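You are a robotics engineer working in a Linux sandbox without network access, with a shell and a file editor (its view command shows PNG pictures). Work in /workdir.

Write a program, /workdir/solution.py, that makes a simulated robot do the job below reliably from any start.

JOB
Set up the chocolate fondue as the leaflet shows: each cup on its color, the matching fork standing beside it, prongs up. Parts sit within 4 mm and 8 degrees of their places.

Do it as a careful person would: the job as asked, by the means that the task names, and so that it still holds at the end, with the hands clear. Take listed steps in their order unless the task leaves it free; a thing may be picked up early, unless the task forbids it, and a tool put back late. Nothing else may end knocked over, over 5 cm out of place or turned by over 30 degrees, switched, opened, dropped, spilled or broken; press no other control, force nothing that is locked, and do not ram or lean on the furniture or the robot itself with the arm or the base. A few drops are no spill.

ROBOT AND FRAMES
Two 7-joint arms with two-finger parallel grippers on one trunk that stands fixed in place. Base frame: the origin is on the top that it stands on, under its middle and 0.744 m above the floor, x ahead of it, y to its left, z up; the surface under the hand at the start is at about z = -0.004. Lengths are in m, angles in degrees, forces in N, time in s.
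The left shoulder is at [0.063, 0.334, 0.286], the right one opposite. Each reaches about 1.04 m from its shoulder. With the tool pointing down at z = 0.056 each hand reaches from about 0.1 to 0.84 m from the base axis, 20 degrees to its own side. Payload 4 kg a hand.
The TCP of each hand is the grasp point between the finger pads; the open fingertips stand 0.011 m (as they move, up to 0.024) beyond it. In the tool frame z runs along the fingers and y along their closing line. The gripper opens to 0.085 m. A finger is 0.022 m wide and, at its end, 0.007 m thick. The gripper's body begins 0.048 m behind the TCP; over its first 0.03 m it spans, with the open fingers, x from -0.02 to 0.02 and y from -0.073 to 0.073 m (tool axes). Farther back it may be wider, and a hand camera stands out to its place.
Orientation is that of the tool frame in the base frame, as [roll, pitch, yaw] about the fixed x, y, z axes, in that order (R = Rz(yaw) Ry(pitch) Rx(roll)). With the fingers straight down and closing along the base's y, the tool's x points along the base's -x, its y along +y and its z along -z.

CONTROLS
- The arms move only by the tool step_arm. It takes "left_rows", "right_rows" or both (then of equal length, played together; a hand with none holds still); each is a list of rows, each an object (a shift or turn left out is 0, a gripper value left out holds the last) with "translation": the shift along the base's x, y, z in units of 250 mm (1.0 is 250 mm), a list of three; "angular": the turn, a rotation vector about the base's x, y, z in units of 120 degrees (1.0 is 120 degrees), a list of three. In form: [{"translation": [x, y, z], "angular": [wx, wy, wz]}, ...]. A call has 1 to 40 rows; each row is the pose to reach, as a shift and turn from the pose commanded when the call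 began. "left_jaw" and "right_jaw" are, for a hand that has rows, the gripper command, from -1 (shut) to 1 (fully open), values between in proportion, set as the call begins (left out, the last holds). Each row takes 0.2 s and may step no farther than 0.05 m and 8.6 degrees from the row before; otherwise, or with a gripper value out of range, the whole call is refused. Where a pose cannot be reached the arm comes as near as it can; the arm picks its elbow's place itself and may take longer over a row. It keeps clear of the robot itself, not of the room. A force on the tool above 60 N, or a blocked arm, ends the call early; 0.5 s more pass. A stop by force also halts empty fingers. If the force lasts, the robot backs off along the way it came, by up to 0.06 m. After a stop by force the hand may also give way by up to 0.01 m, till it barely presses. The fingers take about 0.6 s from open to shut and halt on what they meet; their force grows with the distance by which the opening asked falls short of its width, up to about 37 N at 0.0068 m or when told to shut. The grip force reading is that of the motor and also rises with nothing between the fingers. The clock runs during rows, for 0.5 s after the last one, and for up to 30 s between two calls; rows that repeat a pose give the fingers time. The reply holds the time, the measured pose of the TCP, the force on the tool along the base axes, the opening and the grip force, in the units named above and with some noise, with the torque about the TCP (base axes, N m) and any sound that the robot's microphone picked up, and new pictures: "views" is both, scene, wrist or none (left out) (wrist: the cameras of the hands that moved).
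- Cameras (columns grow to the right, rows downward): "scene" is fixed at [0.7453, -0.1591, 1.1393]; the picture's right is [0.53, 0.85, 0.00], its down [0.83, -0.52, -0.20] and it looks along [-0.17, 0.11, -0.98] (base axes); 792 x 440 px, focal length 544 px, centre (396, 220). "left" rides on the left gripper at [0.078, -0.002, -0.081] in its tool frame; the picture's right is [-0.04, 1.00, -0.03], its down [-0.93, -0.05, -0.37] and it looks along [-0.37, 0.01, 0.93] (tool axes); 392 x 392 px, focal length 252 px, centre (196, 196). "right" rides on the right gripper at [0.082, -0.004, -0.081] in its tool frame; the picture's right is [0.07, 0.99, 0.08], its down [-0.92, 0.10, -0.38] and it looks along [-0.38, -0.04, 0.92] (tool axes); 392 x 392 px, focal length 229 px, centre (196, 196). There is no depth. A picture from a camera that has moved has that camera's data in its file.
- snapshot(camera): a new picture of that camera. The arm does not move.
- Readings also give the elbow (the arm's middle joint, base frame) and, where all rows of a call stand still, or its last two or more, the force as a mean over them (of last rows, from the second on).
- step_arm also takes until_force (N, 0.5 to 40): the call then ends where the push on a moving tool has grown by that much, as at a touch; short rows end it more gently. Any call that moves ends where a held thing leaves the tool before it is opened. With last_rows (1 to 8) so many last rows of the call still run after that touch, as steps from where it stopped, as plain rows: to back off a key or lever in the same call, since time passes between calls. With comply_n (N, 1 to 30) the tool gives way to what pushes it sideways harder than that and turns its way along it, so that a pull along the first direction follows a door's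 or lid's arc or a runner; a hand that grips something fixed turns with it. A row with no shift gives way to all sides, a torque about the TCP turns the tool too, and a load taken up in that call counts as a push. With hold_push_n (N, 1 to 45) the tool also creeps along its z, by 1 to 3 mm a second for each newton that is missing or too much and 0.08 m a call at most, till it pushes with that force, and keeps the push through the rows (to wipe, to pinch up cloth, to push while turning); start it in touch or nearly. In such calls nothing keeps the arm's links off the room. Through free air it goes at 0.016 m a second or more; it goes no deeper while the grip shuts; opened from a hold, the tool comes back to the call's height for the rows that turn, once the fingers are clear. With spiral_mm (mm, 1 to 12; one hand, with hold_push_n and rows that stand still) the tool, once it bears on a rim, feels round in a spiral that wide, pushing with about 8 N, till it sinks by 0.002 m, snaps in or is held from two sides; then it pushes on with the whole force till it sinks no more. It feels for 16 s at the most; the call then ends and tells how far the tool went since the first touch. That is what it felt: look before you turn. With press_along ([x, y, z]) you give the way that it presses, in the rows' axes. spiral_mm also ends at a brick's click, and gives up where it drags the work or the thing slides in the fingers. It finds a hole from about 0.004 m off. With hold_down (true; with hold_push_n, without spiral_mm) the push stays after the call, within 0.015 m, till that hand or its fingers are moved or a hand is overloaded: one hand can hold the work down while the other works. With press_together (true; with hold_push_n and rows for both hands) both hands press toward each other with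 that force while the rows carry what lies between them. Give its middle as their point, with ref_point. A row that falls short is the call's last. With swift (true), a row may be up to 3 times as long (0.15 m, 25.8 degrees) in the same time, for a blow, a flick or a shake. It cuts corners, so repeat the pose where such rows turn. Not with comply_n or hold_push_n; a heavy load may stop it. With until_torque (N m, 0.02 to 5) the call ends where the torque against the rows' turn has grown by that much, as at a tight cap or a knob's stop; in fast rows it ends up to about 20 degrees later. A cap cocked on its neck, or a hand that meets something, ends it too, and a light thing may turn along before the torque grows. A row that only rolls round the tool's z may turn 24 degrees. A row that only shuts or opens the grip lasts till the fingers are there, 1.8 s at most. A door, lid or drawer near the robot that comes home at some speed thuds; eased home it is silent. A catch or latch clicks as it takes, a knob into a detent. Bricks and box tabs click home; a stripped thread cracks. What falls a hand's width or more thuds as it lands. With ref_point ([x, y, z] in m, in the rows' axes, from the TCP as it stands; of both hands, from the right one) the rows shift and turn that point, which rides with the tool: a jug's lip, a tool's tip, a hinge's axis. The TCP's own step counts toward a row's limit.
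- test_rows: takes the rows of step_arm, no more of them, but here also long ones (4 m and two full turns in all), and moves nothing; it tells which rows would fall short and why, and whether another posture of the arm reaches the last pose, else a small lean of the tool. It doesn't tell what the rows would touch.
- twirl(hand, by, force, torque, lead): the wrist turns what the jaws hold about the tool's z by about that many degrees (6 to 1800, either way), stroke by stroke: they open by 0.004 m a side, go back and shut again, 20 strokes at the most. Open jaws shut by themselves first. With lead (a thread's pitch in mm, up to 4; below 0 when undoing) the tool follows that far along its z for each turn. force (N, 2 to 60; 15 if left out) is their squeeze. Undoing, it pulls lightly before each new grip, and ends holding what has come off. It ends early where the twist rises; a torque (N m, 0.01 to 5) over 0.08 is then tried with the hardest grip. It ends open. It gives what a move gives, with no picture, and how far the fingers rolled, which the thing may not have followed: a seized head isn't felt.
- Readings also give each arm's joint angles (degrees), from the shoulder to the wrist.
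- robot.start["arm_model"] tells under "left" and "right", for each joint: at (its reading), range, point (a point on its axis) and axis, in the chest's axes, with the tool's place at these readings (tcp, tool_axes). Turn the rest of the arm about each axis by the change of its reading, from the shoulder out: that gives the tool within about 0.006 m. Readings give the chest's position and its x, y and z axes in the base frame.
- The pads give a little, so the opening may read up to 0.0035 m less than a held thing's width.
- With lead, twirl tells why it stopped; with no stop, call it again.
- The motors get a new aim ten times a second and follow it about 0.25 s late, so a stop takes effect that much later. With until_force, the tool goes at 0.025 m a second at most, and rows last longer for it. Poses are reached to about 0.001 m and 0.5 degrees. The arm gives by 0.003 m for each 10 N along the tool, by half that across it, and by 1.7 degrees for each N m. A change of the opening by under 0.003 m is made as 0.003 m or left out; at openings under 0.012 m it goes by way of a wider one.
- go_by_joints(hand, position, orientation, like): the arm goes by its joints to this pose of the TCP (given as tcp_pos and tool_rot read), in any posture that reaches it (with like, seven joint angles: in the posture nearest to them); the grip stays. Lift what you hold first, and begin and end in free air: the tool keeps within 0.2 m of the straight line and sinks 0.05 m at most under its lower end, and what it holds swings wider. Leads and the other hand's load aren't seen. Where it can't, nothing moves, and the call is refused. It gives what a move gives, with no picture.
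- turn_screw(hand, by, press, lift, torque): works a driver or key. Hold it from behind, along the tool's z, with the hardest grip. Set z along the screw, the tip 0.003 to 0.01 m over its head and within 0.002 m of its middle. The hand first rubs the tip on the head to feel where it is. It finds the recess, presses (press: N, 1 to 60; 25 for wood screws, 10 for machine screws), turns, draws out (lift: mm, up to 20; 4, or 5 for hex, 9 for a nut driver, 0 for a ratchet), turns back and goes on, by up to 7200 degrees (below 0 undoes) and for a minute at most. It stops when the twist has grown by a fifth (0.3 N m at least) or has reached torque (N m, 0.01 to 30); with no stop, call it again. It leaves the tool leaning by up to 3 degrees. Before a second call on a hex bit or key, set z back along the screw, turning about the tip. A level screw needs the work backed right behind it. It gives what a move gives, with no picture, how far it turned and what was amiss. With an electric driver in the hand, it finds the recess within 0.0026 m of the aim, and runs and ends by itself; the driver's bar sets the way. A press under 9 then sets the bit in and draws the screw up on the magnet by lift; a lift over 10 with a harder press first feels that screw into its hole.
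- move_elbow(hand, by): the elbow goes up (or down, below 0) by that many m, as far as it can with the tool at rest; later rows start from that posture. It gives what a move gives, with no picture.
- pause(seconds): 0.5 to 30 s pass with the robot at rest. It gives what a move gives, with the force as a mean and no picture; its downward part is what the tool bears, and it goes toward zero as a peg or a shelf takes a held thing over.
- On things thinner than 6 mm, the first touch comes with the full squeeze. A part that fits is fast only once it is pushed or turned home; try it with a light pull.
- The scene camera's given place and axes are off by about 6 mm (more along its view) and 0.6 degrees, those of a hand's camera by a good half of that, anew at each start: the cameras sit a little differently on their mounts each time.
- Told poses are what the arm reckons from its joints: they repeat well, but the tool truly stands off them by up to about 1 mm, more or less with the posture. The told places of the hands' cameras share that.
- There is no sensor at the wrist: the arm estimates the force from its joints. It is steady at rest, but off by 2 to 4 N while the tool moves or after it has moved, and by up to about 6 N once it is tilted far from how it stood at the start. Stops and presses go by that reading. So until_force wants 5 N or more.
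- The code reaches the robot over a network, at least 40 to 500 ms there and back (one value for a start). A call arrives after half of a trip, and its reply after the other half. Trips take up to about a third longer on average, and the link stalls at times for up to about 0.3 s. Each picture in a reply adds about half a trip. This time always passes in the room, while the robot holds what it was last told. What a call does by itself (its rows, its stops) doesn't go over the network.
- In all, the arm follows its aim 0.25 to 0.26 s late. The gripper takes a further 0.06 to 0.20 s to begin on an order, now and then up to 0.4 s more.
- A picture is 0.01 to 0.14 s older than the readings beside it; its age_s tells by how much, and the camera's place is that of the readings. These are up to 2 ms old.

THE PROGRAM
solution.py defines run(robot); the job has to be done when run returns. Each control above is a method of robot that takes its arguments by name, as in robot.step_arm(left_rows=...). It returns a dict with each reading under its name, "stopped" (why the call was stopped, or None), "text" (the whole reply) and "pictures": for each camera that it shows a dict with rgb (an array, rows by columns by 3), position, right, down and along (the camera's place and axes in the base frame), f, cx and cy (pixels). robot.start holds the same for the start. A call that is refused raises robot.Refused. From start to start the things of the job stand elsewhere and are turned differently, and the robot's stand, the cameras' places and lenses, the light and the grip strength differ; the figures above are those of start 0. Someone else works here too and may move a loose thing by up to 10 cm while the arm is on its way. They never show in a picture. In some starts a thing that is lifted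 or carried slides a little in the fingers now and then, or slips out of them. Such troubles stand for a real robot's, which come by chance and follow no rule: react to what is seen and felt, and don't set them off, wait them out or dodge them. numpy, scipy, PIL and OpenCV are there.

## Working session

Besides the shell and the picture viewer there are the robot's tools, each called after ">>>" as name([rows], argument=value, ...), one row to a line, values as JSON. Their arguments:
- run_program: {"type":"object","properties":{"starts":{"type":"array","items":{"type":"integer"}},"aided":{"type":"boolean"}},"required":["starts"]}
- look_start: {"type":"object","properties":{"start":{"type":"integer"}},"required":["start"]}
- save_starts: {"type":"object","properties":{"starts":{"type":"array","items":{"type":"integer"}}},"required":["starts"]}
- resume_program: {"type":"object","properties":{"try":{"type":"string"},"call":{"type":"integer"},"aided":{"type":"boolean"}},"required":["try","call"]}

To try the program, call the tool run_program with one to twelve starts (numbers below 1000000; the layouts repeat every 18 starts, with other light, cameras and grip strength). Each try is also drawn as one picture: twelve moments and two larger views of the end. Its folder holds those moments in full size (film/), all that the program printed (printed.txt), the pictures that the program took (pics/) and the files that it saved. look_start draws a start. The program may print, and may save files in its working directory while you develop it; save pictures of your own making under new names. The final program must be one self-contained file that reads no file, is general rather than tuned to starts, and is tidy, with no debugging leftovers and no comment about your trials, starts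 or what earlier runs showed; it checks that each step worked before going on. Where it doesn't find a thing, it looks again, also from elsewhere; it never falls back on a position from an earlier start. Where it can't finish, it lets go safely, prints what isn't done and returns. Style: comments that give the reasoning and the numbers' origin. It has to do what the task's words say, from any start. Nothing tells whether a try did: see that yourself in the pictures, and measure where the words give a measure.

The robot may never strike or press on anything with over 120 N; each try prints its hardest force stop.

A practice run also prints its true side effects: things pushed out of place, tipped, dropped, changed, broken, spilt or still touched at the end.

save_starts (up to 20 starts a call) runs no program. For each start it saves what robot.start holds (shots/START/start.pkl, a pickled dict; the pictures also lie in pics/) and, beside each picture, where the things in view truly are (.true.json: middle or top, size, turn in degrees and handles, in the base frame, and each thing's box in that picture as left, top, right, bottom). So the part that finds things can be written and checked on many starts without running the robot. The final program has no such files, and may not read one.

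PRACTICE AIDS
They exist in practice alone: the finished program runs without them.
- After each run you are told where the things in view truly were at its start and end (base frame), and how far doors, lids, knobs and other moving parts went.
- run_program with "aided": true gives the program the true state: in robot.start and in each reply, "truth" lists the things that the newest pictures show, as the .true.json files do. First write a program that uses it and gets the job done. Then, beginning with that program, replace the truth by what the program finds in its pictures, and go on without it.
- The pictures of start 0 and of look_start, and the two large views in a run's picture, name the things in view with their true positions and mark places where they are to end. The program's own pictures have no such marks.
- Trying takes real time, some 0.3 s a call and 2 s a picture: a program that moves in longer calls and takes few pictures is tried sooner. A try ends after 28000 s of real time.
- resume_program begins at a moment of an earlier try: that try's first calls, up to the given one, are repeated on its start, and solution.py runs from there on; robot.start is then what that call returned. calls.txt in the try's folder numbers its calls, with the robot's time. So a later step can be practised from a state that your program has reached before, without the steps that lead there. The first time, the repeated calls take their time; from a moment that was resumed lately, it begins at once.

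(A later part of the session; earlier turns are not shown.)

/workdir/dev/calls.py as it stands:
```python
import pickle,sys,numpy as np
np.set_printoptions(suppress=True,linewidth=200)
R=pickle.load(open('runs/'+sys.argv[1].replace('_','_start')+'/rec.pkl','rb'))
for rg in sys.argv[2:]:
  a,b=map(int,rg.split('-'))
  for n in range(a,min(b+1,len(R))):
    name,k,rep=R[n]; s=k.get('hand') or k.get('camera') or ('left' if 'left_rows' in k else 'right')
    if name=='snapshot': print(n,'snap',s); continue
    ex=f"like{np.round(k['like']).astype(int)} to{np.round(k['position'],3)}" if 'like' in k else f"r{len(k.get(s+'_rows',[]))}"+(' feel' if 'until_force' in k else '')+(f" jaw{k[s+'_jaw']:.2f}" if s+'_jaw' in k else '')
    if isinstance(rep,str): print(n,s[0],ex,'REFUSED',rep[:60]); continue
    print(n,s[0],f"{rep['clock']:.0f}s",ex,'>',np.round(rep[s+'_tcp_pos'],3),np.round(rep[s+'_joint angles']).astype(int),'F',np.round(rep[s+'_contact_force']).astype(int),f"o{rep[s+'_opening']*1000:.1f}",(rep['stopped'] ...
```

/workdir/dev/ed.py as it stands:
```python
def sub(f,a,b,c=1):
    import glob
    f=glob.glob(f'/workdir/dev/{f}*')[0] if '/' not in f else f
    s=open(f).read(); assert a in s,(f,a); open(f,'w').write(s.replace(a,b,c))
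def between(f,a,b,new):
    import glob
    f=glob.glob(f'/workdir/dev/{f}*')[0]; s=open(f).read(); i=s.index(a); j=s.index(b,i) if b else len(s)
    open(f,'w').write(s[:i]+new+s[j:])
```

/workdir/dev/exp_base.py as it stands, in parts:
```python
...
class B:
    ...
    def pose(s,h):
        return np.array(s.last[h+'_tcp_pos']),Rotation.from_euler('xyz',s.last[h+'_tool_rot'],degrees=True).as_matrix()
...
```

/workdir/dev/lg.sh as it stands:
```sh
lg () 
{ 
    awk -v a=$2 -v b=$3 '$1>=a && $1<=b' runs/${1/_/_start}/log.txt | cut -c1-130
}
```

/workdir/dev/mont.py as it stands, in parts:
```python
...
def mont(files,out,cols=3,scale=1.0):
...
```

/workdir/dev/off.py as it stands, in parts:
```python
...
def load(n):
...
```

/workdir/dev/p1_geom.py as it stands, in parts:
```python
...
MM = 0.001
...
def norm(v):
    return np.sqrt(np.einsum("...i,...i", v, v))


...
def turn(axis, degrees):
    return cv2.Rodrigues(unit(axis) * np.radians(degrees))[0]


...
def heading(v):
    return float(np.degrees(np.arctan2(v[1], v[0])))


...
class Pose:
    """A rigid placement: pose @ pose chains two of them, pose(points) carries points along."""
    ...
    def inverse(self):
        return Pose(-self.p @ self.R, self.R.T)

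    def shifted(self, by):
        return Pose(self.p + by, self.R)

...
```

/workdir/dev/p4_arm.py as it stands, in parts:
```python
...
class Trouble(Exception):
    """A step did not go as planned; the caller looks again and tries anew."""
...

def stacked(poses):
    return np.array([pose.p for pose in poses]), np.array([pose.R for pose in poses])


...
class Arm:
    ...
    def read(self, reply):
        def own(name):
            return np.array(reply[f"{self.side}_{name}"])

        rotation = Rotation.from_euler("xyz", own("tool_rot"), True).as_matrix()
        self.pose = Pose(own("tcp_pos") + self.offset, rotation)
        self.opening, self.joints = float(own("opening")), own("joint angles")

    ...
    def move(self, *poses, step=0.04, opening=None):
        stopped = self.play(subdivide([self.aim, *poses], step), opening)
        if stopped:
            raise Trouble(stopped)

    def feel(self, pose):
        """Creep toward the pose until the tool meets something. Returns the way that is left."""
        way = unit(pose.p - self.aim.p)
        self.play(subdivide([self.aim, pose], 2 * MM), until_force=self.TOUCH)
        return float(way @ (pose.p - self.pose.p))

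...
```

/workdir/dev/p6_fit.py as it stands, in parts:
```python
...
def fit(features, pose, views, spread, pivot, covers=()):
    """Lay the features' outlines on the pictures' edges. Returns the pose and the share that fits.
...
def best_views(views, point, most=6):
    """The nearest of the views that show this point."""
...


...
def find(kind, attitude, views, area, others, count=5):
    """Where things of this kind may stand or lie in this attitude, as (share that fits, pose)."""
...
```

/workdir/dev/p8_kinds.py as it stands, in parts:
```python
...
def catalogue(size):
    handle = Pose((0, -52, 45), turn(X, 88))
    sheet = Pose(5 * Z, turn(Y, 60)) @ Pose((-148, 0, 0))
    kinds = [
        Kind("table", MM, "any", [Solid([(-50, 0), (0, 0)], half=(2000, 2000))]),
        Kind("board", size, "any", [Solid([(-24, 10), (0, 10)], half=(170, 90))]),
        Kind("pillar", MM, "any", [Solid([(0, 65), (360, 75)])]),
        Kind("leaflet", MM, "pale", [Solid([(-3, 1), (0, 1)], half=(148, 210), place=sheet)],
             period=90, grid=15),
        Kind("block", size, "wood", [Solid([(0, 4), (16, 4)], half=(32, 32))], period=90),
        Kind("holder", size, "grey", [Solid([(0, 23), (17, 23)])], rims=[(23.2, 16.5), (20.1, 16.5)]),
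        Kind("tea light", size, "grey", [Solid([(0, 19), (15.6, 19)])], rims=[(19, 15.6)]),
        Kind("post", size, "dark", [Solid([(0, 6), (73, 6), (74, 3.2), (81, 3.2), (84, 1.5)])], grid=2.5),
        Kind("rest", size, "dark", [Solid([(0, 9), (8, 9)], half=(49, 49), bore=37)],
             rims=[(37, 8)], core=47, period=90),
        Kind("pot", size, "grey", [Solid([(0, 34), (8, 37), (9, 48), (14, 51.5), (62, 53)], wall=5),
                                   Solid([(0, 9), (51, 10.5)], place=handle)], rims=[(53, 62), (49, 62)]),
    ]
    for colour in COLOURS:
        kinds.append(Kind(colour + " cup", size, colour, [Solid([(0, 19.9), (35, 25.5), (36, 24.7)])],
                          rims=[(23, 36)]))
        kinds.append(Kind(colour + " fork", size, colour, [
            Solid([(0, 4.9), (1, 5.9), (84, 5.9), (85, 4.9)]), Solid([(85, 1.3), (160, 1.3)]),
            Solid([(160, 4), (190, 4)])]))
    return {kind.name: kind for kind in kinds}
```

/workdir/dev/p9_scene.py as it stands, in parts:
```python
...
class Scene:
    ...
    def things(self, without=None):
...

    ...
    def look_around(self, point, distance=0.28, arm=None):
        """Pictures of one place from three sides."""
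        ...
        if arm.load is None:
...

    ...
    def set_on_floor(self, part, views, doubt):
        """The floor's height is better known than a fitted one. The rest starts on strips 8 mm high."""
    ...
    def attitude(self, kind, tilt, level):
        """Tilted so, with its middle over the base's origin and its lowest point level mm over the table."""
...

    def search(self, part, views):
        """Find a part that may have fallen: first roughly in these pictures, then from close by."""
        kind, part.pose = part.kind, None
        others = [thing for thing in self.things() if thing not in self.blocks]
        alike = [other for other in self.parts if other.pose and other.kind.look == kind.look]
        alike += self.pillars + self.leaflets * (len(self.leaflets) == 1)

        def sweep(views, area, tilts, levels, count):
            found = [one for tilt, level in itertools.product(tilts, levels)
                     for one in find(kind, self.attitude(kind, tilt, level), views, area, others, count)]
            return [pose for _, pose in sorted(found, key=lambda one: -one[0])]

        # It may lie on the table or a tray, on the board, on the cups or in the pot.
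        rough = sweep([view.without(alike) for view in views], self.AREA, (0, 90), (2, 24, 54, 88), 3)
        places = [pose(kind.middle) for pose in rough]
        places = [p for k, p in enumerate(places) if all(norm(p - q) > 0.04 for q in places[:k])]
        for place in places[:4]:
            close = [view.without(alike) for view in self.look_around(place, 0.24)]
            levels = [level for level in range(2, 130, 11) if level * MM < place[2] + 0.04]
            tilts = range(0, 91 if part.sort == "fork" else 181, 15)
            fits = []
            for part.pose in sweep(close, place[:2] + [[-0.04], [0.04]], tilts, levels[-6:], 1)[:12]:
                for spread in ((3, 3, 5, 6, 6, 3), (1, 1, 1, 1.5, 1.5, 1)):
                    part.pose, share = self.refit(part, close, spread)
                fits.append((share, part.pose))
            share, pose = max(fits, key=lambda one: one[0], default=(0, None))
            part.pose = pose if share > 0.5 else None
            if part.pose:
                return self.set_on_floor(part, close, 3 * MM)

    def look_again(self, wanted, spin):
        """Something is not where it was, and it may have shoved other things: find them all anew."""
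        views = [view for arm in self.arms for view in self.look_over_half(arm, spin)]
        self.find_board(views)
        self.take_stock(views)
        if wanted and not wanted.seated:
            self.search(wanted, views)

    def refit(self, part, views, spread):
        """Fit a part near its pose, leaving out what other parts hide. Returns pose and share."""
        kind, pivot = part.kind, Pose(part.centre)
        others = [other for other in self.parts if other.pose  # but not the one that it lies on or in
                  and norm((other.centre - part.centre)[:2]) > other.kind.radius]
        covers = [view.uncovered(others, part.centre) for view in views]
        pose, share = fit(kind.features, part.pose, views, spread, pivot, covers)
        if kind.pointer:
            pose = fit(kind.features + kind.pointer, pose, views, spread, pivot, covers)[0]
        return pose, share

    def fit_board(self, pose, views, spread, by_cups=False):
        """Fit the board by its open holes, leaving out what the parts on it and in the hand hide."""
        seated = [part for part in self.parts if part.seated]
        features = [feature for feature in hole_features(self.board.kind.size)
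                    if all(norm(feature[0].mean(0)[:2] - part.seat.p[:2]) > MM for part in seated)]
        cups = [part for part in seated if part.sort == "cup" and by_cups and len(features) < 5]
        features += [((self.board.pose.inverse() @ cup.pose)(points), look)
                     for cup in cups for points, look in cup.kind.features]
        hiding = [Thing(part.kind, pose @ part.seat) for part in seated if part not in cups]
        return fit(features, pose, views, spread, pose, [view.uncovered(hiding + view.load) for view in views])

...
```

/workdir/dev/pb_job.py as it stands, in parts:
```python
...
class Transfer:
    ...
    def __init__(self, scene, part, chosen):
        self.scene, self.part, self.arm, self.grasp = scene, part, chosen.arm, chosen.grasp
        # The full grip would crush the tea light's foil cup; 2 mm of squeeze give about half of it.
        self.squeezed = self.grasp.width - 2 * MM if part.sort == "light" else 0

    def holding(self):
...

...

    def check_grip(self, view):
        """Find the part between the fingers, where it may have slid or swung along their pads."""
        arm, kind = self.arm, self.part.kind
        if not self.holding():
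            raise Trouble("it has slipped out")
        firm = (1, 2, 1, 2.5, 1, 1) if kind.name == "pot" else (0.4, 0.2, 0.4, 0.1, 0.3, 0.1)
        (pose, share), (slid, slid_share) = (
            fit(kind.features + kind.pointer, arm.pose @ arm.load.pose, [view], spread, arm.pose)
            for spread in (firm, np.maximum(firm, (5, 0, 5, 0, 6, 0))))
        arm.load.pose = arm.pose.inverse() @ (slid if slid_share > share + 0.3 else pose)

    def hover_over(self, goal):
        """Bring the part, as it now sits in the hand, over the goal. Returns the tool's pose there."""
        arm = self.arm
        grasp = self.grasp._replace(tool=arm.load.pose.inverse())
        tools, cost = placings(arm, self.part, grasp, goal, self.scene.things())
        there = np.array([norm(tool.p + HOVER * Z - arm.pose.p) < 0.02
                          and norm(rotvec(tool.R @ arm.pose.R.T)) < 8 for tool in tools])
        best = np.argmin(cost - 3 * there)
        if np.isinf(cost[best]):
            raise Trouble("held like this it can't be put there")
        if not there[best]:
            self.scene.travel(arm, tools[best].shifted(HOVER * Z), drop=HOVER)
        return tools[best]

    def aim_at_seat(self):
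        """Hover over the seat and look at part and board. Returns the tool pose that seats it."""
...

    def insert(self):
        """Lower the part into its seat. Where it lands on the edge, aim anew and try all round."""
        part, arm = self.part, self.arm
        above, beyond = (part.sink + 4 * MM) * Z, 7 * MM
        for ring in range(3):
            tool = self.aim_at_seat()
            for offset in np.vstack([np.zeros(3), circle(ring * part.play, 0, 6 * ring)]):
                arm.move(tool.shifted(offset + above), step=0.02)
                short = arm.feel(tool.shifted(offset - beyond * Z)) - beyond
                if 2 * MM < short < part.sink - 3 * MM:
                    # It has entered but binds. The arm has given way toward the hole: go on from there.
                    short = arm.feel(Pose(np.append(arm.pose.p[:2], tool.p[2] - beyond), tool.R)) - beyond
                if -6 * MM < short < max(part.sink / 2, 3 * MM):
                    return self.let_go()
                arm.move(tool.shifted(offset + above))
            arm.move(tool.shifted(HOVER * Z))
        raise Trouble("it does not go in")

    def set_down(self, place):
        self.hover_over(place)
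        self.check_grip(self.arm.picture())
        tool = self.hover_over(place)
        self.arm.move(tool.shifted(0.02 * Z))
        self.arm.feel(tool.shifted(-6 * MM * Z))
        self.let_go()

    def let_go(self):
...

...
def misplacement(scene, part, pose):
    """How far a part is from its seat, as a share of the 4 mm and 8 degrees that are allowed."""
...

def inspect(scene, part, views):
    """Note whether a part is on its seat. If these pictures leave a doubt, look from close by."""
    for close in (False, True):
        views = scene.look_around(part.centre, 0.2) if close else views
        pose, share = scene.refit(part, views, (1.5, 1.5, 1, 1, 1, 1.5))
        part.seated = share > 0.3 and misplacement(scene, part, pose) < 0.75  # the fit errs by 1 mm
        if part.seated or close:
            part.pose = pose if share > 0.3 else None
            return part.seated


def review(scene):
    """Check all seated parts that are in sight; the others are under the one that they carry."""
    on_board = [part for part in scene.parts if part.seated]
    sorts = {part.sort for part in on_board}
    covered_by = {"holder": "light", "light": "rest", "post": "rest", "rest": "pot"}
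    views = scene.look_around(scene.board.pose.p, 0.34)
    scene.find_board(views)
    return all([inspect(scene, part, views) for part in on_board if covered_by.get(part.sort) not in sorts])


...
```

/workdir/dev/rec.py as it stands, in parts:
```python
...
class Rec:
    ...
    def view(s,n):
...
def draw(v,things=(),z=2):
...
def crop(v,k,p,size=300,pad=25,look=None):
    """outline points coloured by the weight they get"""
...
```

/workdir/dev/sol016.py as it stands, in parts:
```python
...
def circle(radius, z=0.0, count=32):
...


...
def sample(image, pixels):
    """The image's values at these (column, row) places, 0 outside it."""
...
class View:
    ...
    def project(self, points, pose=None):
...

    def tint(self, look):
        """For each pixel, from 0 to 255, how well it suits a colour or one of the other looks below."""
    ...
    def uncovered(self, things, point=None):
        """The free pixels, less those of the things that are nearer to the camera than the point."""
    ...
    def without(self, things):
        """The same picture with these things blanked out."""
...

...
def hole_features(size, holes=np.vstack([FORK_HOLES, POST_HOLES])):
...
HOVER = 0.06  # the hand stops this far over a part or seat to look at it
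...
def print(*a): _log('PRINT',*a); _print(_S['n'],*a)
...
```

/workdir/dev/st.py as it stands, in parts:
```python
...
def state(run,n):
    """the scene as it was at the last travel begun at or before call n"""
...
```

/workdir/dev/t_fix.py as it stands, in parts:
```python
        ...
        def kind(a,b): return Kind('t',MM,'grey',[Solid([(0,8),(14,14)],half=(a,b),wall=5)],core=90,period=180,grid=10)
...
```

View /workdir/runs/020_start60/film.png

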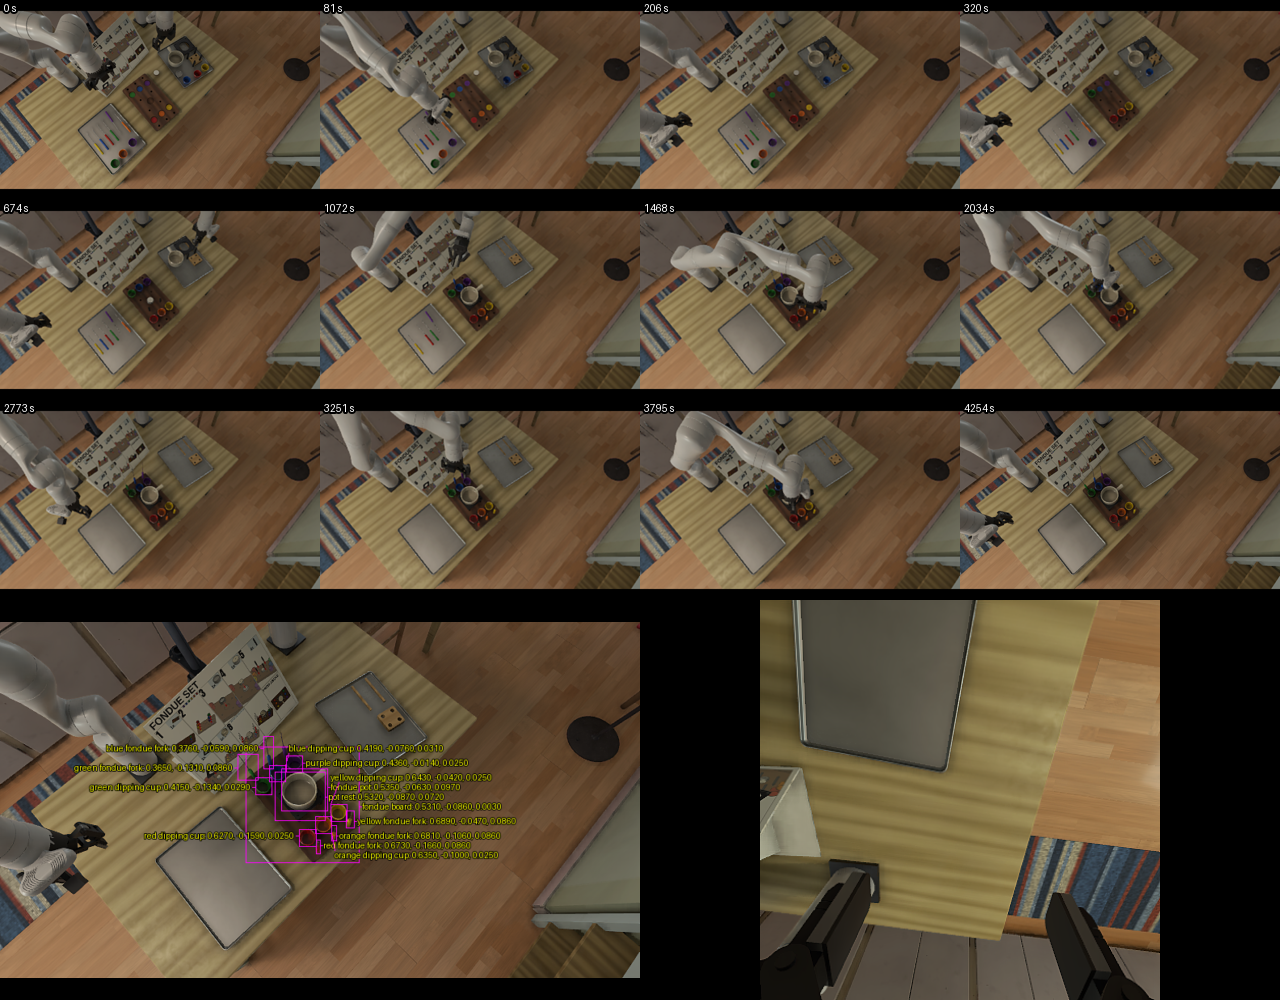

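```bash
cd /workdir && . dev/lg.sh; lg 020_60 333 400 | grep -vE "inspect|fork|cup|fit_board"| head -20; echo; lg 020_60 630 656 | grep -B3 -E "blue cup"; echo;  lg 020_61 520 540 | grep -B3 "orange cup F"; lg 020_50 640 713 | grep -B2 -A12 "purple cup F"; lg 020_56 161 230 | grep -E "cup|inspect" | head -20; grep -h "find .* cup" runs/020_start56/log.txt
```

```text
 335   733   fit take 0.72 v1 [ 0.1 -0.1 -0.1] [0.  0.  0.1]
 337   740   feel left -0.1 [-0.5  0.6]
 338   741   shut 0.0191 42.1
 339   742   took 0.0191
 341   746 STOPPED go_by_joints stopped (left hand): the held thing left the tool; the commanded pose is now the measured one
 343   749 PRINT rest: stopped (left hand): the held thing left the tool; the commanded pose is now the measured one
 367   787 FIND_BOARD
 367   787   find rest [0.32, 0.26, 0.25] [0.475 0.332 0.009]
 367   787   find pot [0.76, 0.36, 0.35] [0.463 0.228 0.024]
 367   787   find tray [0.7, 0.5, 0.45] [ 0.503 -0.401 -0.003]
 367   787   tray 0.78 [0.15693259 0.11143259 0.        ] [ 0.513 -0.402 -0.009]
 367   787   find tray [0.53, 0.38, 0.28] [ 0.508  0.277 -0.003]
 367   787   tray 0.75 [0.14493259 0.10843259 0.        ] [ 0.508  0.274 -0.009]
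 367   787   find block [0.64, 0.26, 0.25] [0.555 0.327 0.003]
 367   787 SEARCH rest
 378   839 SEARCHED rest [0.475 0.336 0.028] 
 390   898 FIND_BOARD
 390   898 TAKE rest left [0.475 0.336 0.028] tilt 24
 395   910   fit take 0.68 v1 [-0.2 -0.5  0.1] [ 0.   0.  -0.2]
 397   916   feel left -0.2 [0.2 0.1]

 632  1398   inspect green cup True 0.31
 632  1398   fit inspect 0.68 v3 [ 0.2 -0.5  0.6] [-0.9 -1.   0.1]
 643  1425   fit inspect 0.67 v3 [-0.1  0.2  0.7] [0.5 0.2 0.1]
 643  1425   inspect blue cup False 0.84
--
 655  1455   fit inspect 0.61 v3 [ 0.2 -1.1 -1.5] [-0.7  0.   0.1]
 655  1455   fit inspect 0.66 v3 [-0.2  0.2 -1.1] [0.5 0.  0. ]
 655  1455   inspect purple fork True 0.69
 655  1455 PRINT blue cup: no hand can take it

 527   916   inspect red cup True 0.54
 527   916   fit inspect 0.69 v3 [-0.4 -0.1  2.2] [ 0.4 -0.7 -0.2]
 538   939   fit inspect 0.67 v3 [-0.4 -0.1  1.9] [ 0.7 -0.3 -0.2]
 538   939   inspect orange cup False 0.81
 651  1134   fit inspect 0.59 v3 [0.  0.  0.5] [ 0.1  0.2 -0.1]
 662  1157   fit inspect 0.54 v3 [0.1 0.3 0.8] [ 0.3  0.1 -0. ]
 662  1157   inspect purple cup False 0.84
 662  1157   fit inspect 0.84 v3 [ 0.   0.1 -0.2] [ 0.1 -0.1 -0.1]
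 662  1157   fit inspect 0.70 v3 [0. 0. 0.] [-0.  -0.1 -1.3]
 662  1157   inspect pot True 0.47
 662  1157   fit inspect 0.72 v3 [-0.2  0.8 -0.5] [-0.3  0.1  0. ]
 662  1157   fit inspect 0.77 v3 [ 0.1  0.1 -0.8] [-0.1 -0.   0. ]
 662  1157   inspect red fork True 0.38
 662  1157   fit inspect 0.69 v3 [-0.2  0.3 -1. ] [-0.1  0.1 -0. ]
 662  1157   fit inspect 0.76 v3 [-0.  -0.  -0.1] [-0.  0. -0.]
 662  1157   inspect orange fork True 0.29
 662  1157   fit inspect 0.60 v3 [ 0.1  1.3 -0.7] [ 0.1 -0.2  0.1]
 662  1157   fit inspect 0.68 v3 [ 0.3 -1.8 -1. ] [-0.3  0.3 -0.1]
 662  1157   inspect yellow fork True 0.45
 161   342 SEARCHED green cup [ 0.625 -0.332  0.018] 
 172   390   fit inspect 0.64 v3 [ 0.8  0.7 -0.1] [ 1.  -0.5  0. ]
 172   390   inspect red cup True 0.3
 172   390   fit inspect 0.67 v3 [ 0.   0.1 -0.5] [ 0.5 -0.4 -0.5]
 172   390   inspect orange cup True 0.33
 172   390   fit inspect 0.65 v3 [ 0.1  0.3 -0. ] [ 0.5 -0.9 -0.1]
 172   390   inspect yellow cup True 0.33
 172   390 TAKE green cup right [ 0.625 -0.332  0.018] tilt 2
 190   422   fit inspect 0.62 v1 [-0.  -0.5  0.2] [ 0.2  1.9 -0. ]
 190   422   inspect green cup True 0.24
 190   422 PRINT blue cup: it is not to be found
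 217   462   find blue cup [0.29, 0.15, 0.13] [0.628 0.166 0.016]
 217   462   find purple cup [0.63, 0.18, 0.14] [ 0.646 -0.227  0.018]
 217   462 SEARCH blue cup
 228   514 SEARCHED blue cup [0.631 0.173 0.014] 
  66   127   find red cup [0.61, 0.35, 0.06] [0.623 0.369 0.018]
  66   127   find orange cup [0.66, 0.36, 0.12] [ 0.64  -0.305  0.019]
  66   127   find yellow cup [0.5, 0.13, 0.1] [0.64  0.441 0.019]
  66   127   find green cup [0.65, 0.14, 0.08] [ 0.641 -0.391  0.018]
  66   127   find blue cup [0.63, 0.19, 0.08] [0.631 0.173 0.015]
  66   127   find purple cup [0.67, 0.3, 0.23] [ 0.646 -0.227  0.018]
 151   294   find green cup [0.69, 0.08, 0.08] [ 0.626 -0.333  0.018]
 151   294   find blue cup [0.3, 0.16, 0.13] [0.629 0.166 0.015]
 151   294   find purple cup [0.64, 0.19, 0.16] [ 0.646 -0.227  0.018]
 217   462   find blue cup [0.29, 0.15, 0.13] [0.628 0.166 0.016]
 217   462   find purple cup [0.63, 0.18, 0.14] [ 0.646 -0.227  0.018]
```

```bash
cd /workdir && . dev/lg.sh; lg 020_50 323 389 | grep "feel left" | awk '{printf "%s ",$5}'; echo; python3 dev/calls.py 020_50 320-330; lg 020_50 436 470 | grep -E "pot|TAKE|feel|grip|take"; cat > /tmp/a.py <<'E'
exec(open('dev/st.py').read())
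ims=[]
for run,n in (('020_50',322),('020_50',350),('020_58',372),('020_72',518)):
    sc,arm,goal=state(run,n); load=arm.load; v=sc.rec.view(n)
    im=draw(v,[(load.kind,arm.pose@load.pose)],3)
    for pts,_ in hole_features(load.kind.size):
        for u in v.project(sc.board.pose(pts[::3])): cv2.circle(im,tuple(((u+.5)*3-.5).round().astype(int).tolist()),1,(0,255,0),-1)
    ims.append(im[:1000,400:780])
mont(ims,'/tmp/m.png',4)
E
OMP_NUM_THREADS=1 python3 /tmp/a.py
```

```text
25.9 26.5 26.3 26.3 26.6 26.5 26.5 26.3 26.2 25.8 25.9 25.9 26.1 26.2 26.2 26.1 26.2 26.1 26.2 26.0 25.9 
320 l 564s like[-31  46 -32  67 -20 108 -51] to[0.468 0.288 0.308] > [0.468 0.289 0.308] [-31  47 -31  66 -20 108 -51] F [ 1 -3  2] o11.2 
321 l 565s like[-27  60 -23  73 -16  94 -39] to[0.474 0.29  0.137] > [0.473 0.29  0.136] [-26  60 -22  72 -17  94 -38] F [ 1 -3  2] o11.2 
322 snap left
323 l 567s r2 > [0.474 0.29  0.098] [-26  64 -21  72 -16  91 -36] F [ 2 -2  1] o11.2 
324 l 568s r15 feel > [0.473 0.29  0.096] [-26  64 -21  72 -16  91 -36] F [ 1 -2  2] o11.2 
325 l 569s r1 > [0.473 0.29  0.097] [-26  64 -21  72 -16  91 -36] F [ 0 -4  0] o11.2 
326 l 570s r1 > [0.474 0.289 0.137] [-26  60 -21  72 -17  94 -38] F [ 0 -2  1] o11.2 
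327 snap left
328 l 571s r2 > [0.473 0.29  0.098] [-26  63 -20  72 -16  91 -36] F [ 1 -2  3] o11.2 
329 l 573s r15 feel > [0.474 0.29  0.096] [-26  63 -20  72 -16  91 -36] F [-1 -2  1] o11.2 
330 l 574s r1 > [0.474 0.291 0.098] [-26  64 -20  72 -16  91 -36] F [ 0 -2  0] o11.2 
 447   756   inspect pot True 0.29
 447   756 TAKE blue fork left [ 0.563 -0.256  0.006] tilt 39
 450   765   fit take 0.87 v1 [-0.1 -0.1 -0. ] [ 0.  -0.  -0.7]
 450   765   fit take 0.90 v1 [-0.1 -0.1 -0. ] [-0.  -0.   0.5]
 452   770   feel left -0.3 [-0.5  0.3]
 460   783   fit check_grip 0.81 v1 [ 0.1 -0.  -0.1] [ 0.1  0.1 -0.1]
 460   783   fit check_grip 0.75 v1 [ 2.4 -0.   2.5] [ 0.1 -2.5 -0.1]
 460   783     grip 0.0112 
 462   787   feel left 7.0 [ 0.3 -0.1]
 465   790 TAKE orange fork right [ 0.427 -0.109  0.005] tilt 34
 470   802   fit take 0.64 v1 [-0.4  1.2 -0. ] [ 0.   0.  -0.2]
 470   802   fit take 0.73 v1 [ 0.1 -0.1 -0. ] [ 0.  0. -0.]
```

View /tmp/m.png

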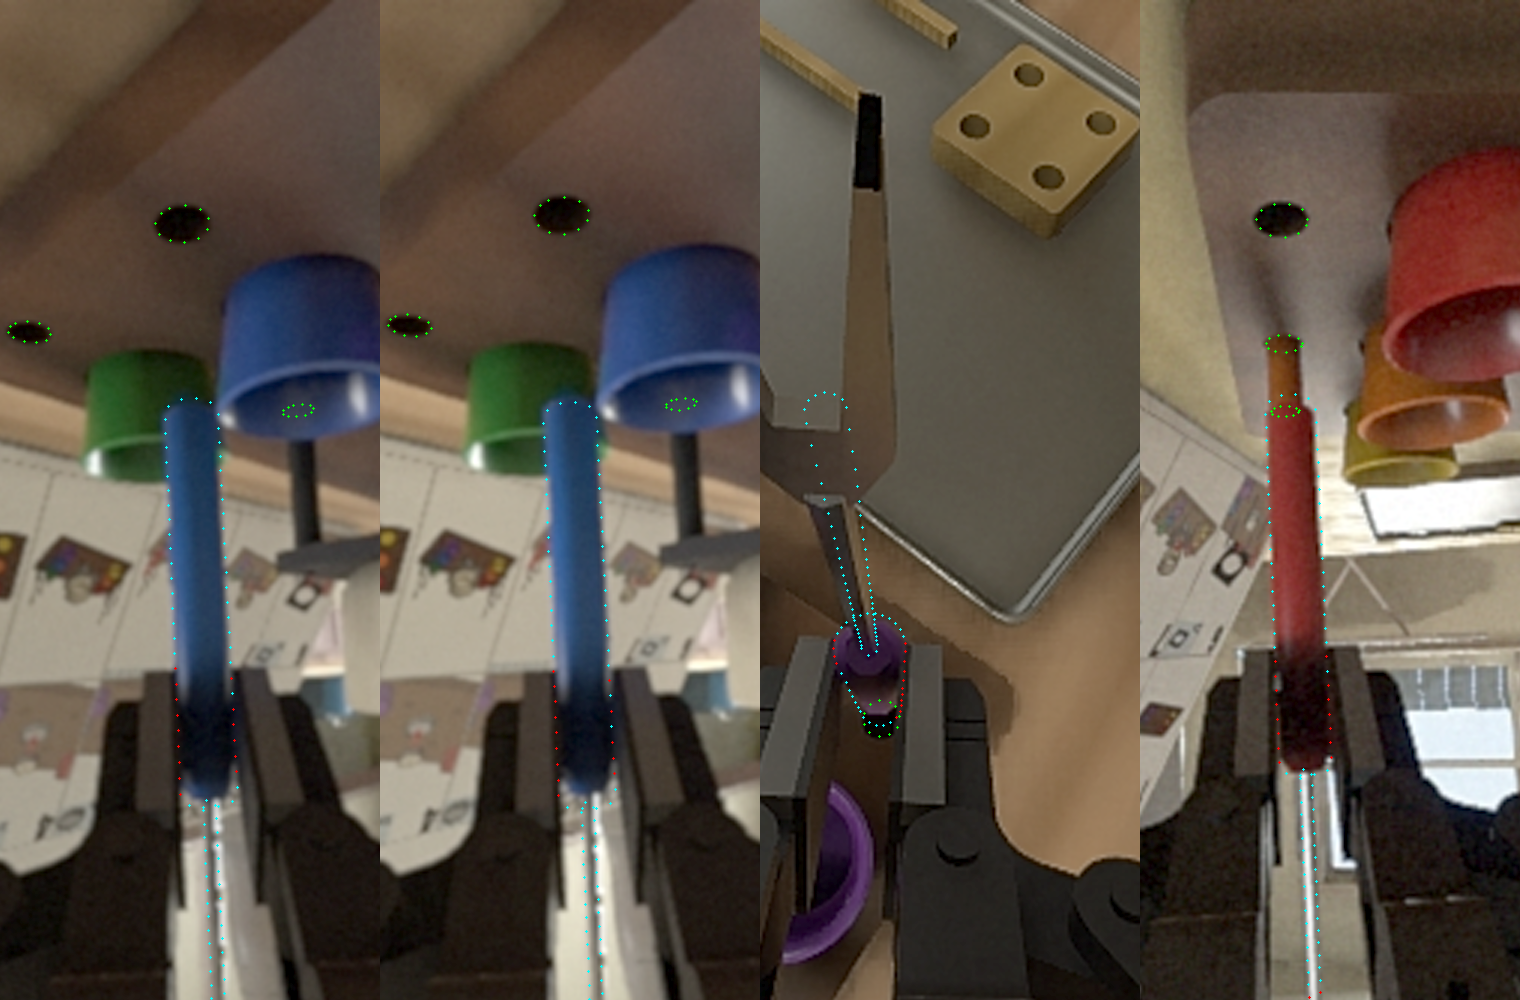

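```bash
cd /workdir && . dev/lg.sh; lg 020_50 0 70 | grep "find pot"; lg 020_50 289 307 | grep -A14 "TAKE pot"; cat > /tmp/a.py <<'E'
exec(open('dev/st.py').read())
ims=[]
sc,arm,goal=state('020_50',292); r=sc.rec; pot=sc.parts[13]; sh=[n for n in r.shots if 290<n<308]; print(sh)
ims.append(draw(r.view(sh[0]),[(pot.kind,pot.pose)],1.2))
sc,arm,goal=state('020_50',sh[1]); v=sc.rec.view(sh[1]); ims.append(draw(v,[(pot.kind,arm.pose@arm.load.pose)],1.2))
sc,arm,goal=state('020_50',310); pot=sc.parts[13]; print(heading(pot.pose.R[:,0]),heading(sc.board.pose.R[:,0]))
for n in (307,447): ims.append(draw(sc.rec.view(n),[(pot.kind,pot.pose)],1.2))
sc,arm,goal=state('020_52',308); r=sc.rec; P=sc.parts[11]
V=[r.view(n) for n in r.shots if 296<n<=306]
print(sc.refit(P,V,(1,1,1,1,1,1))[1])
ims+=[crop(v,P.kind,P.pose,470,40) for v in V[:2]]
sc,arm,goal=state('020_56',230); r=sc.rec; P=[p for p in sc.parts if p.kind.name=='blue cup'][0]
V=best_views([r.view(n) for n in r.shots if 190<n<=217],P.centre); print(len(V),sc.refit(P,V,(1,1,1,1,1,1))[1],[sample(v.tint('blue'),v.project(P.centre)) for v in V])
ims+=[crop(v,P.kind,P.pose,470,40) for v in V[:2]]
mont(ims,'/tmp/m.png',4,.8)
E
OMP_NUM_THREADS=1 python3 /tmp/a.py
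```

```text
  65   122   find pot [0.77, 0.27, 0.27] [0.397 0.381 0.03 ]
 290   506 TAKE pot left [0.396 0.381 0.029] tilt 0
 293   510   fit take 0.72 v1 [0.5 0.1 0.2] [ 0.  0. -0.]
 293   510   fit take 0.68 v1 [-0.  -0.  -0.1] [ 0.   0.  -2.5]
 295   516   feel left 0.2 [-0.6 -0.2]
 296   517   shut 0.0068 35.9
 297   518   took 0.0068
 302   528   fit check_grip 0.52 v1 [0.6 2.7 1.2] [-1.  -0.1 -0.4]
 302   528   fit check_grip 0.52 v1 [0.5 2.7 1.4] [-1.  -0.  -0.3]
 302   528     grip 0.0064 
 302   528   fit fit_board 0.66 v1 [ 0.1  0.2 -0. ] [ 0.  0. -0.]
 304   532   feel left 6.8 [-0.3 -0.2]
 307   535   fit inspect 0.80 v1 [ 0.1 -0.2  0.2] [ 0.3  0.3 -1.2]
 307   535   fit inspect 0.62 v1 [-0.  -0.1  0.2] [ 0.1  0.  -0.3]
 307   535   inspect pot True 0.16
 307   535 TAKE blue fork left [ 0.562 -0.257  0.005] tilt 34
[293, 302, 307]
95.10788798949112 96.35969549457363
0.46132486133065553
2 0.6173428901553829 [array(0, dtype=uint8), array(255, dtype=uint8)]
```

View /tmp/m.png

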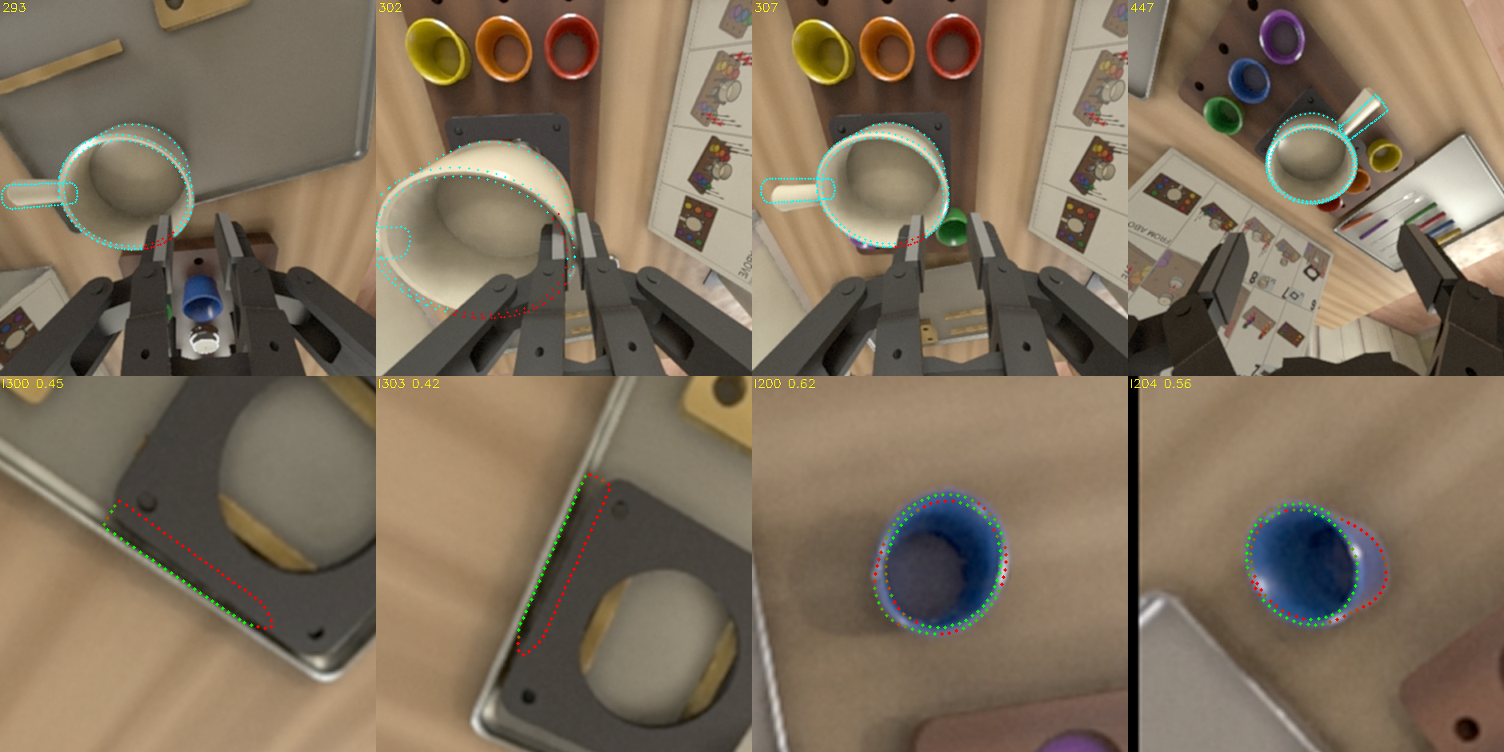

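```bash
cd /workdir && python3 - <<'E'
import sys; sys.path.insert(0,'dev')
from ed import *
sub('p8','''                          rims=[(23, 36)]))''','''                          rims=[(23, 36)], core=18))''')
between('p9','    def search(self','    def look_again','''    def search(self, part, views):
        """Find a part that may have fallen: first roughly in these pictures, then from close by."""
        if part.pose:
            part.pose, share = self.refit(part, self.look_around(part.centre, 0.24), (2, 2, 0, 0, 0, 2))
            if share > 0.52:
                return
        kind, part.pose = part.kind, None
        others = [thing for thing in self.things() if thing not in self.blocks]
        alike = [other for other in self.parts if other.pose and other.kind.look == kind.look]
        alike += self.pillars + self.leaflets * (len(self.leaflets) == 1)

        def sweep(views, area, tilts, levels, count):
            views = [view.without(alike) for view in views]
            found = [one for tilt, level in itertools.product(tilts, levels)
                     for one in find(kind, self.attitude(kind, tilt, level), views, area, others, count)]
            return [pose for _, pose in sorted(found, key=lambda one: -one[0])]

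        # It may lie on the table or a tray, on the board, on the cups or in the pot.
        places = [pose(kind.middle) for pose in sweep(views, self.AREA, (0, 90), (2, 24, 54, 88), 3)]
        places = [p for k, p in enumerate(places) if all(norm(p - q) > 0.04 for q in places[:k])]
        best = 0.45, None, None
        for place in places[:4]:
            close = self.look_around(place, 0.24)
            levels = [level for level in range(2, 130, 11) if level * MM < place[2] + 0.04]
            tilts = range(0, 91 if part.sort == "fork" else 181, 15)
            for part.pose in sweep(close, place[:2] + [[-0.04], [0.04]], tilts, levels[-6:], 1)[:12]:
                for spread in ((3, 3, 5, 6, 6, 3), (1, 1, 1, 1.5, 1.5, 1)):
                    part.pose, share = self.refit(part, close, spread)
                # A shadow beside another thing can look like a part that is half hidden by it.
                share = (share + fit(kind.features, part.pose, close, np.zeros(6), part.pose)[1]) / 2
                best = max(best, (share, part.pose, close), key=lambda one: one[0])
            if best[0] > 0.65:
                break
        _, part.pose, close = best
        if part.pose:
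            self.set_on_floor(part, close, 3 * MM)

''')
between('p9','    def refit(self','    def fit_board','''    def refit(self, part, views, spread, sunk=0.0):
        """Fit a part near its pose, less its sunk foot and what other parts hide. Returns pose and share."""
        kind, pivot = part.kind, Pose(part.centre)
        others = [other for other in self.parts if other.pose  # but not the one that it lies on or in
                  and norm((other.centre - part.centre)[:2]) > other.kind.radius]
        covers = [view.uncovered(others, part.centre) for view in views]
        features = [(np.maximum(points, (-1, -1, sunk)), look) for points, look in kind.features]
        pose, share = fit(features, part.pose, views, spread, pivot, covers)
        if part.sort == "pot":
            pose = fit(kind.pointer, pose, views, (0, 0, 0, 0, 0, 5), pose, covers)[0]
        elif part.sort == "fork":
            pose = fit(features + kind.pointer, pose, views, spread, pivot, covers)[0]
        return pose, share

''')
between('pb','def inspect(','def review','''def inspect(scene, part, views):
    """Note whether a part is on its seat. If these pictures leave a doubt, look from close by."""
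    # How deep it sits was felt. One that has left its seat since then stands aside or leans.
    part.pose.p[2] = scene.board.pose(part.seat.p)[2]
    sunk = 0 if part.sort == "rest" else part.sink
    # The fit errs by a quarter of what is allowed. A part that has passed once gets the benefit of that.
    limits = 0.7, 1.0 if part.seated else 0.75
    for close, limit in zip((False, True), limits):
        views = scene.look_around(part.centre, 0.2) if close else views
        pose, share = scene.refit(part, views, (1.5, 1.5, 0.3, 1, 1, 1.5), sunk)
        part.seated = share > 0.3 and misplacement(scene, part, pose) < limit
        if part.seated or close:
            part.pose = pose if share > 0.3 else None
            return part.seated


''')
between('pb','    def check_grip','    def hover_over','''    def check_grip(self, view):
        """Find the part between the fingers, where it may have slid or swung along their pads."""
        arm, kind = self.arm, self.part.kind
        if not self.holding():
            raise Trouble("it has slipped out")
        features, pose = kind.features + kind.pointer, arm.pose @ arm.load.pose
        if kind.name == "pot":  # it sags and swivels on its wall
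            pose = fit(features, pose, [view], (1.5, 2, 1.5, 2.5, 2, 5), arm.pose)[0]
        elif self.touched:  # one picture can't tell the foot's distance, but now its height is known
            pose = fit(features, pose, [view], (3, 0.7, 0.1, 0.5, 3, 0), Pose(pose.p, level(arm.pose)))[0]
        else:
            (pose, share), (slid, slid_share) = (
                fit(features, pose, [view], spread, arm.pose)
                for spread in ((0.4, 0.2, 0.4, 0.1, 0.3, 0.1), (5, 0.2, 5, 0.1, 6, 0.1)))
            pose = slid if slid_share > share + 0.15 else pose
        arm.load.pose = arm.pose.inverse() @ pose

''')
between('pb','    def insert(self','    def set_down','''    def insert(self):
        """Lower the part into its seat. Where it lands on the edge, aim anew and try all round."""
        part, arm = self.part, self.arm
        above, beyond = (part.sink + 5 * MM) * Z, 7 * MM
        # Along the pads its place is less sure than between them.
        around = sorted(itertools.product(range(-3, 4), range(-2, 3), [0]),
                        key=lambda steps: steps[0] ** 2 + 2 * steps[1] ** 2)
        for count in (1, 5, 23):
            tool = self.aim_at_seat()
            for offset in part.play * np.array(around[:count]) @ level(tool).T:
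                arm.move(tool.shifted(offset + above), step=0.02)
                short = arm.feel(tool.shifted(offset - beyond * Z)) - beyond
                if 2 * MM < short < part.sink - 3 * MM:
                    # It has entered but binds. The arm has given way toward the hole: go on from there.
                    short = arm.feel(Pose(np.append(arm.pose.p[:2], tool.p[2] - beyond), tool.R)) - beyond
                if -6 * MM < short < max(part.sink / 2, 3 * MM):
                    return self.let_go()
                arm.move(tool.shifted(offset + above))
            if abs(short - part.sink) < 5 * MM:
                arm.load.pose = arm.load.pose.shifted((part.sink - short) * tool.R[2])
                self.touched = True
            arm.move(tool.shifted(HOVER * Z))
        raise Trouble("it does not go in")

''')
sub('pb','''        self.squeezed = self''','''        self.touched = False  # whether it has landed on its seat's edge
        self.squeezed = self''')
sub('pb','''        # The full grip would crush the tea light's foil cup; 2 mm of squeeze give about half of it.
        self.touched = False  # whether it has landed on its seat's edge
''','''        self.touched = False  # whether it has landed on its seat's edge
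        # The full grip would crush the tea light's foil cup; 2 mm of squeeze give about 10 N.
''')
sub('p4','def stacked','''def level(tool):
    """Level axes with y along the tool's closing line."""
    return turn(Z, heading(tool.R[:, 1]) - 90)


def stacked''')
E
sed -i 's/level(arm.pose)/pad_axes(arm.pose)/; s/level(tool)/pad_axes(tool)/' dev/pb_job.py dev/p4_arm.py
cat > /tmp/a.py <<'E'
import glob,re,numpy as np
# slid-vs-firm margin statistics and whether the first peck went in
for d in sorted(glob.glob('runs/016*')+glob.glob('runs/020*')):
    L=open(d+'/log.txt').read().split('\n'); cur=''
    for i,l in enumerate(L):
        if 'TAKE' in l: cur=' '.join(l.split()[3:5]); first=True
        if 'fit check_grip' in l and 'fit check_grip' in L[i+1] and first:
            first=False; a,b=float(l.split()[4]),float(L[i+1].split()[4])
            f=next((x for x in L[i:] if 'feel left' in x),'0 0 0 0 0').split()[4]
            if b-a>0.08 and int(l.split()[0])<620: print(d[5:],l.split()[0],cur,a,b,L[i+1][L[i+1].index('['):],f)
E
python3 /tmp/a.py
```

```text
016_start44 78 red cup 0.23 0.47 [ 4.6  0.  -4.5] [-0.  -0.8  0. ] 4.0
016_start45 98 orange cup 0.33 0.53 [ 2.6 -0.  -6.2] [ 0.  -3.6  0. ] 0.3
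016_start45 153 green cup 0.38 0.57 [ 2.   0.  -3.7] [-0.  -6.6 -0. ] -0.3
016_start45 195 purple cup 0.32 0.54 [ 2.3 -0.  -6.4] [-0.   0.7 -0. ] 0.0
016_start46 95 orange cup 0.48 0.58 [ 4.1  0.1 -4.9] [-0.  -0.4 -0. ] 4.2
016_start46 112 yellow cup 0.54 0.64 [ 3.5  0.5 -3.5] [-0.1  0.3  0. ] 4.2
016_start46 162 purple cup 0.26 0.39 [ 4.4  0.3 -5.8] [ 0.   0.7 -0. ] 3.5
016_start46 339 blue fork 0.4 0.6 [ 1.1  0.2 -4.6] [0.  1.8 0. ] 2.7
016_start46 358 orange fork 0.59 0.67 [ 0.4  0.1 -3. ] [0.  2.5 0.1] 2.5
016_start47 164 purple cup 0.53 0.62 [ 3.1 -0.3 -3.7] [ 0.   0.3 -0. ] 4.2
016_start47 276 rest left 0.25 0.4 [ 0.7 -0.1 -3. ] [ 0.  1. -0.] 3.9
016_start49 280 rest left 0.26 0.4 [-4.5 -0.   5. ] [-0.   5.6  0. ] 4.2
020_start50 548 yellow fork 0.71 0.84 [-8.5  0.5  3. ] [-0.  13.  -0.1] 7.1
020_start51 79 red cup 0.38 0.46 [ 2.9  0.1 -2.7] [-0.  -0.2 -0. ] 6.6
020_start51 113 yellow cup 0.49 0.58 [ 2.9  0.5 -3.1] [0.  0.4 0. ] 7.2
020_start51 287 rest left 0.28 0.4 [ 1.7 -0.1 -2. ] [ 0.  1. -0.] 7.5
020_start53 166 purple cup 0.4 0.54 [-0.7 -0.   1.8] [ 0.  -8.6  0. ] 6.4
020_start53 331 blue fork 0.7 0.84 [-5.9  0.5  1.7] [-0.1  7.9  0. ] 7.1
020_start55 288 rest left 0.32 0.42 [-3.  -0.2  4.1] [ 0.   5.4 -0. ] 6.5
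020_start56 386 rest left 0.25 0.34 [ 1.  -0.2 -2.5] [-0.   0.1  0. ] 7.7
020_start57 289 rest left 0.21 0.35 [-3.9  0.   4.7] [-0.   6.3 -0. ] 7.0
020_start58 113 yellow cup 0.43 0.52 [ 6.2 -0.1 -3.2] [ 0.  -3.5 -0. ] 7.3
020_start58 330 blue fork 0.65 0.74 [-2.6  0.2 -0.1] [0.  6.1 0. ] 6.3
020_start58 372 purple fork 0.33 0.52 [-0.2 -0.2 -1.4] [ 0.   2.3 -0. ] 24.1
020_start59 80 red cup 0.28 0.49 [ 5.   0.4 -4.8] [-0.  -0.6  0. ] 6.9
020_start59 167 purple cup 0.49 0.6 [ 3.5  0.1 -3.9] [-0.1 -0.1 -0. ] 6.6
020_start59 313 rest left 0.32 0.52 [ 1.2 -0.  -2.1] [ 0.   0.2 -0. ] 6.8
020_start60 78 red cup 0.46 0.61 [ 3.3  0.2 -4.6] [-0.   1.8 -0. ] 7.0
020_start60 98 orange cup 0.46 0.54 [ 2.5  0.2 -3.7] [-0.   0.9 -0. ] 7.7
020_start60 115 yellow cup 0.57 0.65 [ 2.9  0.5 -2.9] [-0.  -0.8  0. ] 7.1
020_start61 94 orange cup 0.43 0.58 [ 3.3  0.4 -4.1] [-0.   1.1 -0. ] 7.2
020_start61 110 yellow cup 0.52 0.62 [ 3.   0.1 -3.2] [ 0.  -0.7  0. ] 6.9
020_start61 281 rest left 0.31 0.48 [-4.4 -0.2  5.3] [ 0.   4.7 -0. ] 7.4
020_start72 156 orange cup 0.39 0.5 [ 2.7  0.2 -0.2] [-0.   0.4 -0. ] 9.9
020_start72 389 blue fork 0.58 0.7 [-6.4 -0.2  6.8] [ 0.   7.3 -0. ] 5.9
020_start72 455 green fork 0.53 0.69 [ 0.   0.3 -3.9] [0.1 1.5 0.1] 4.9
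```

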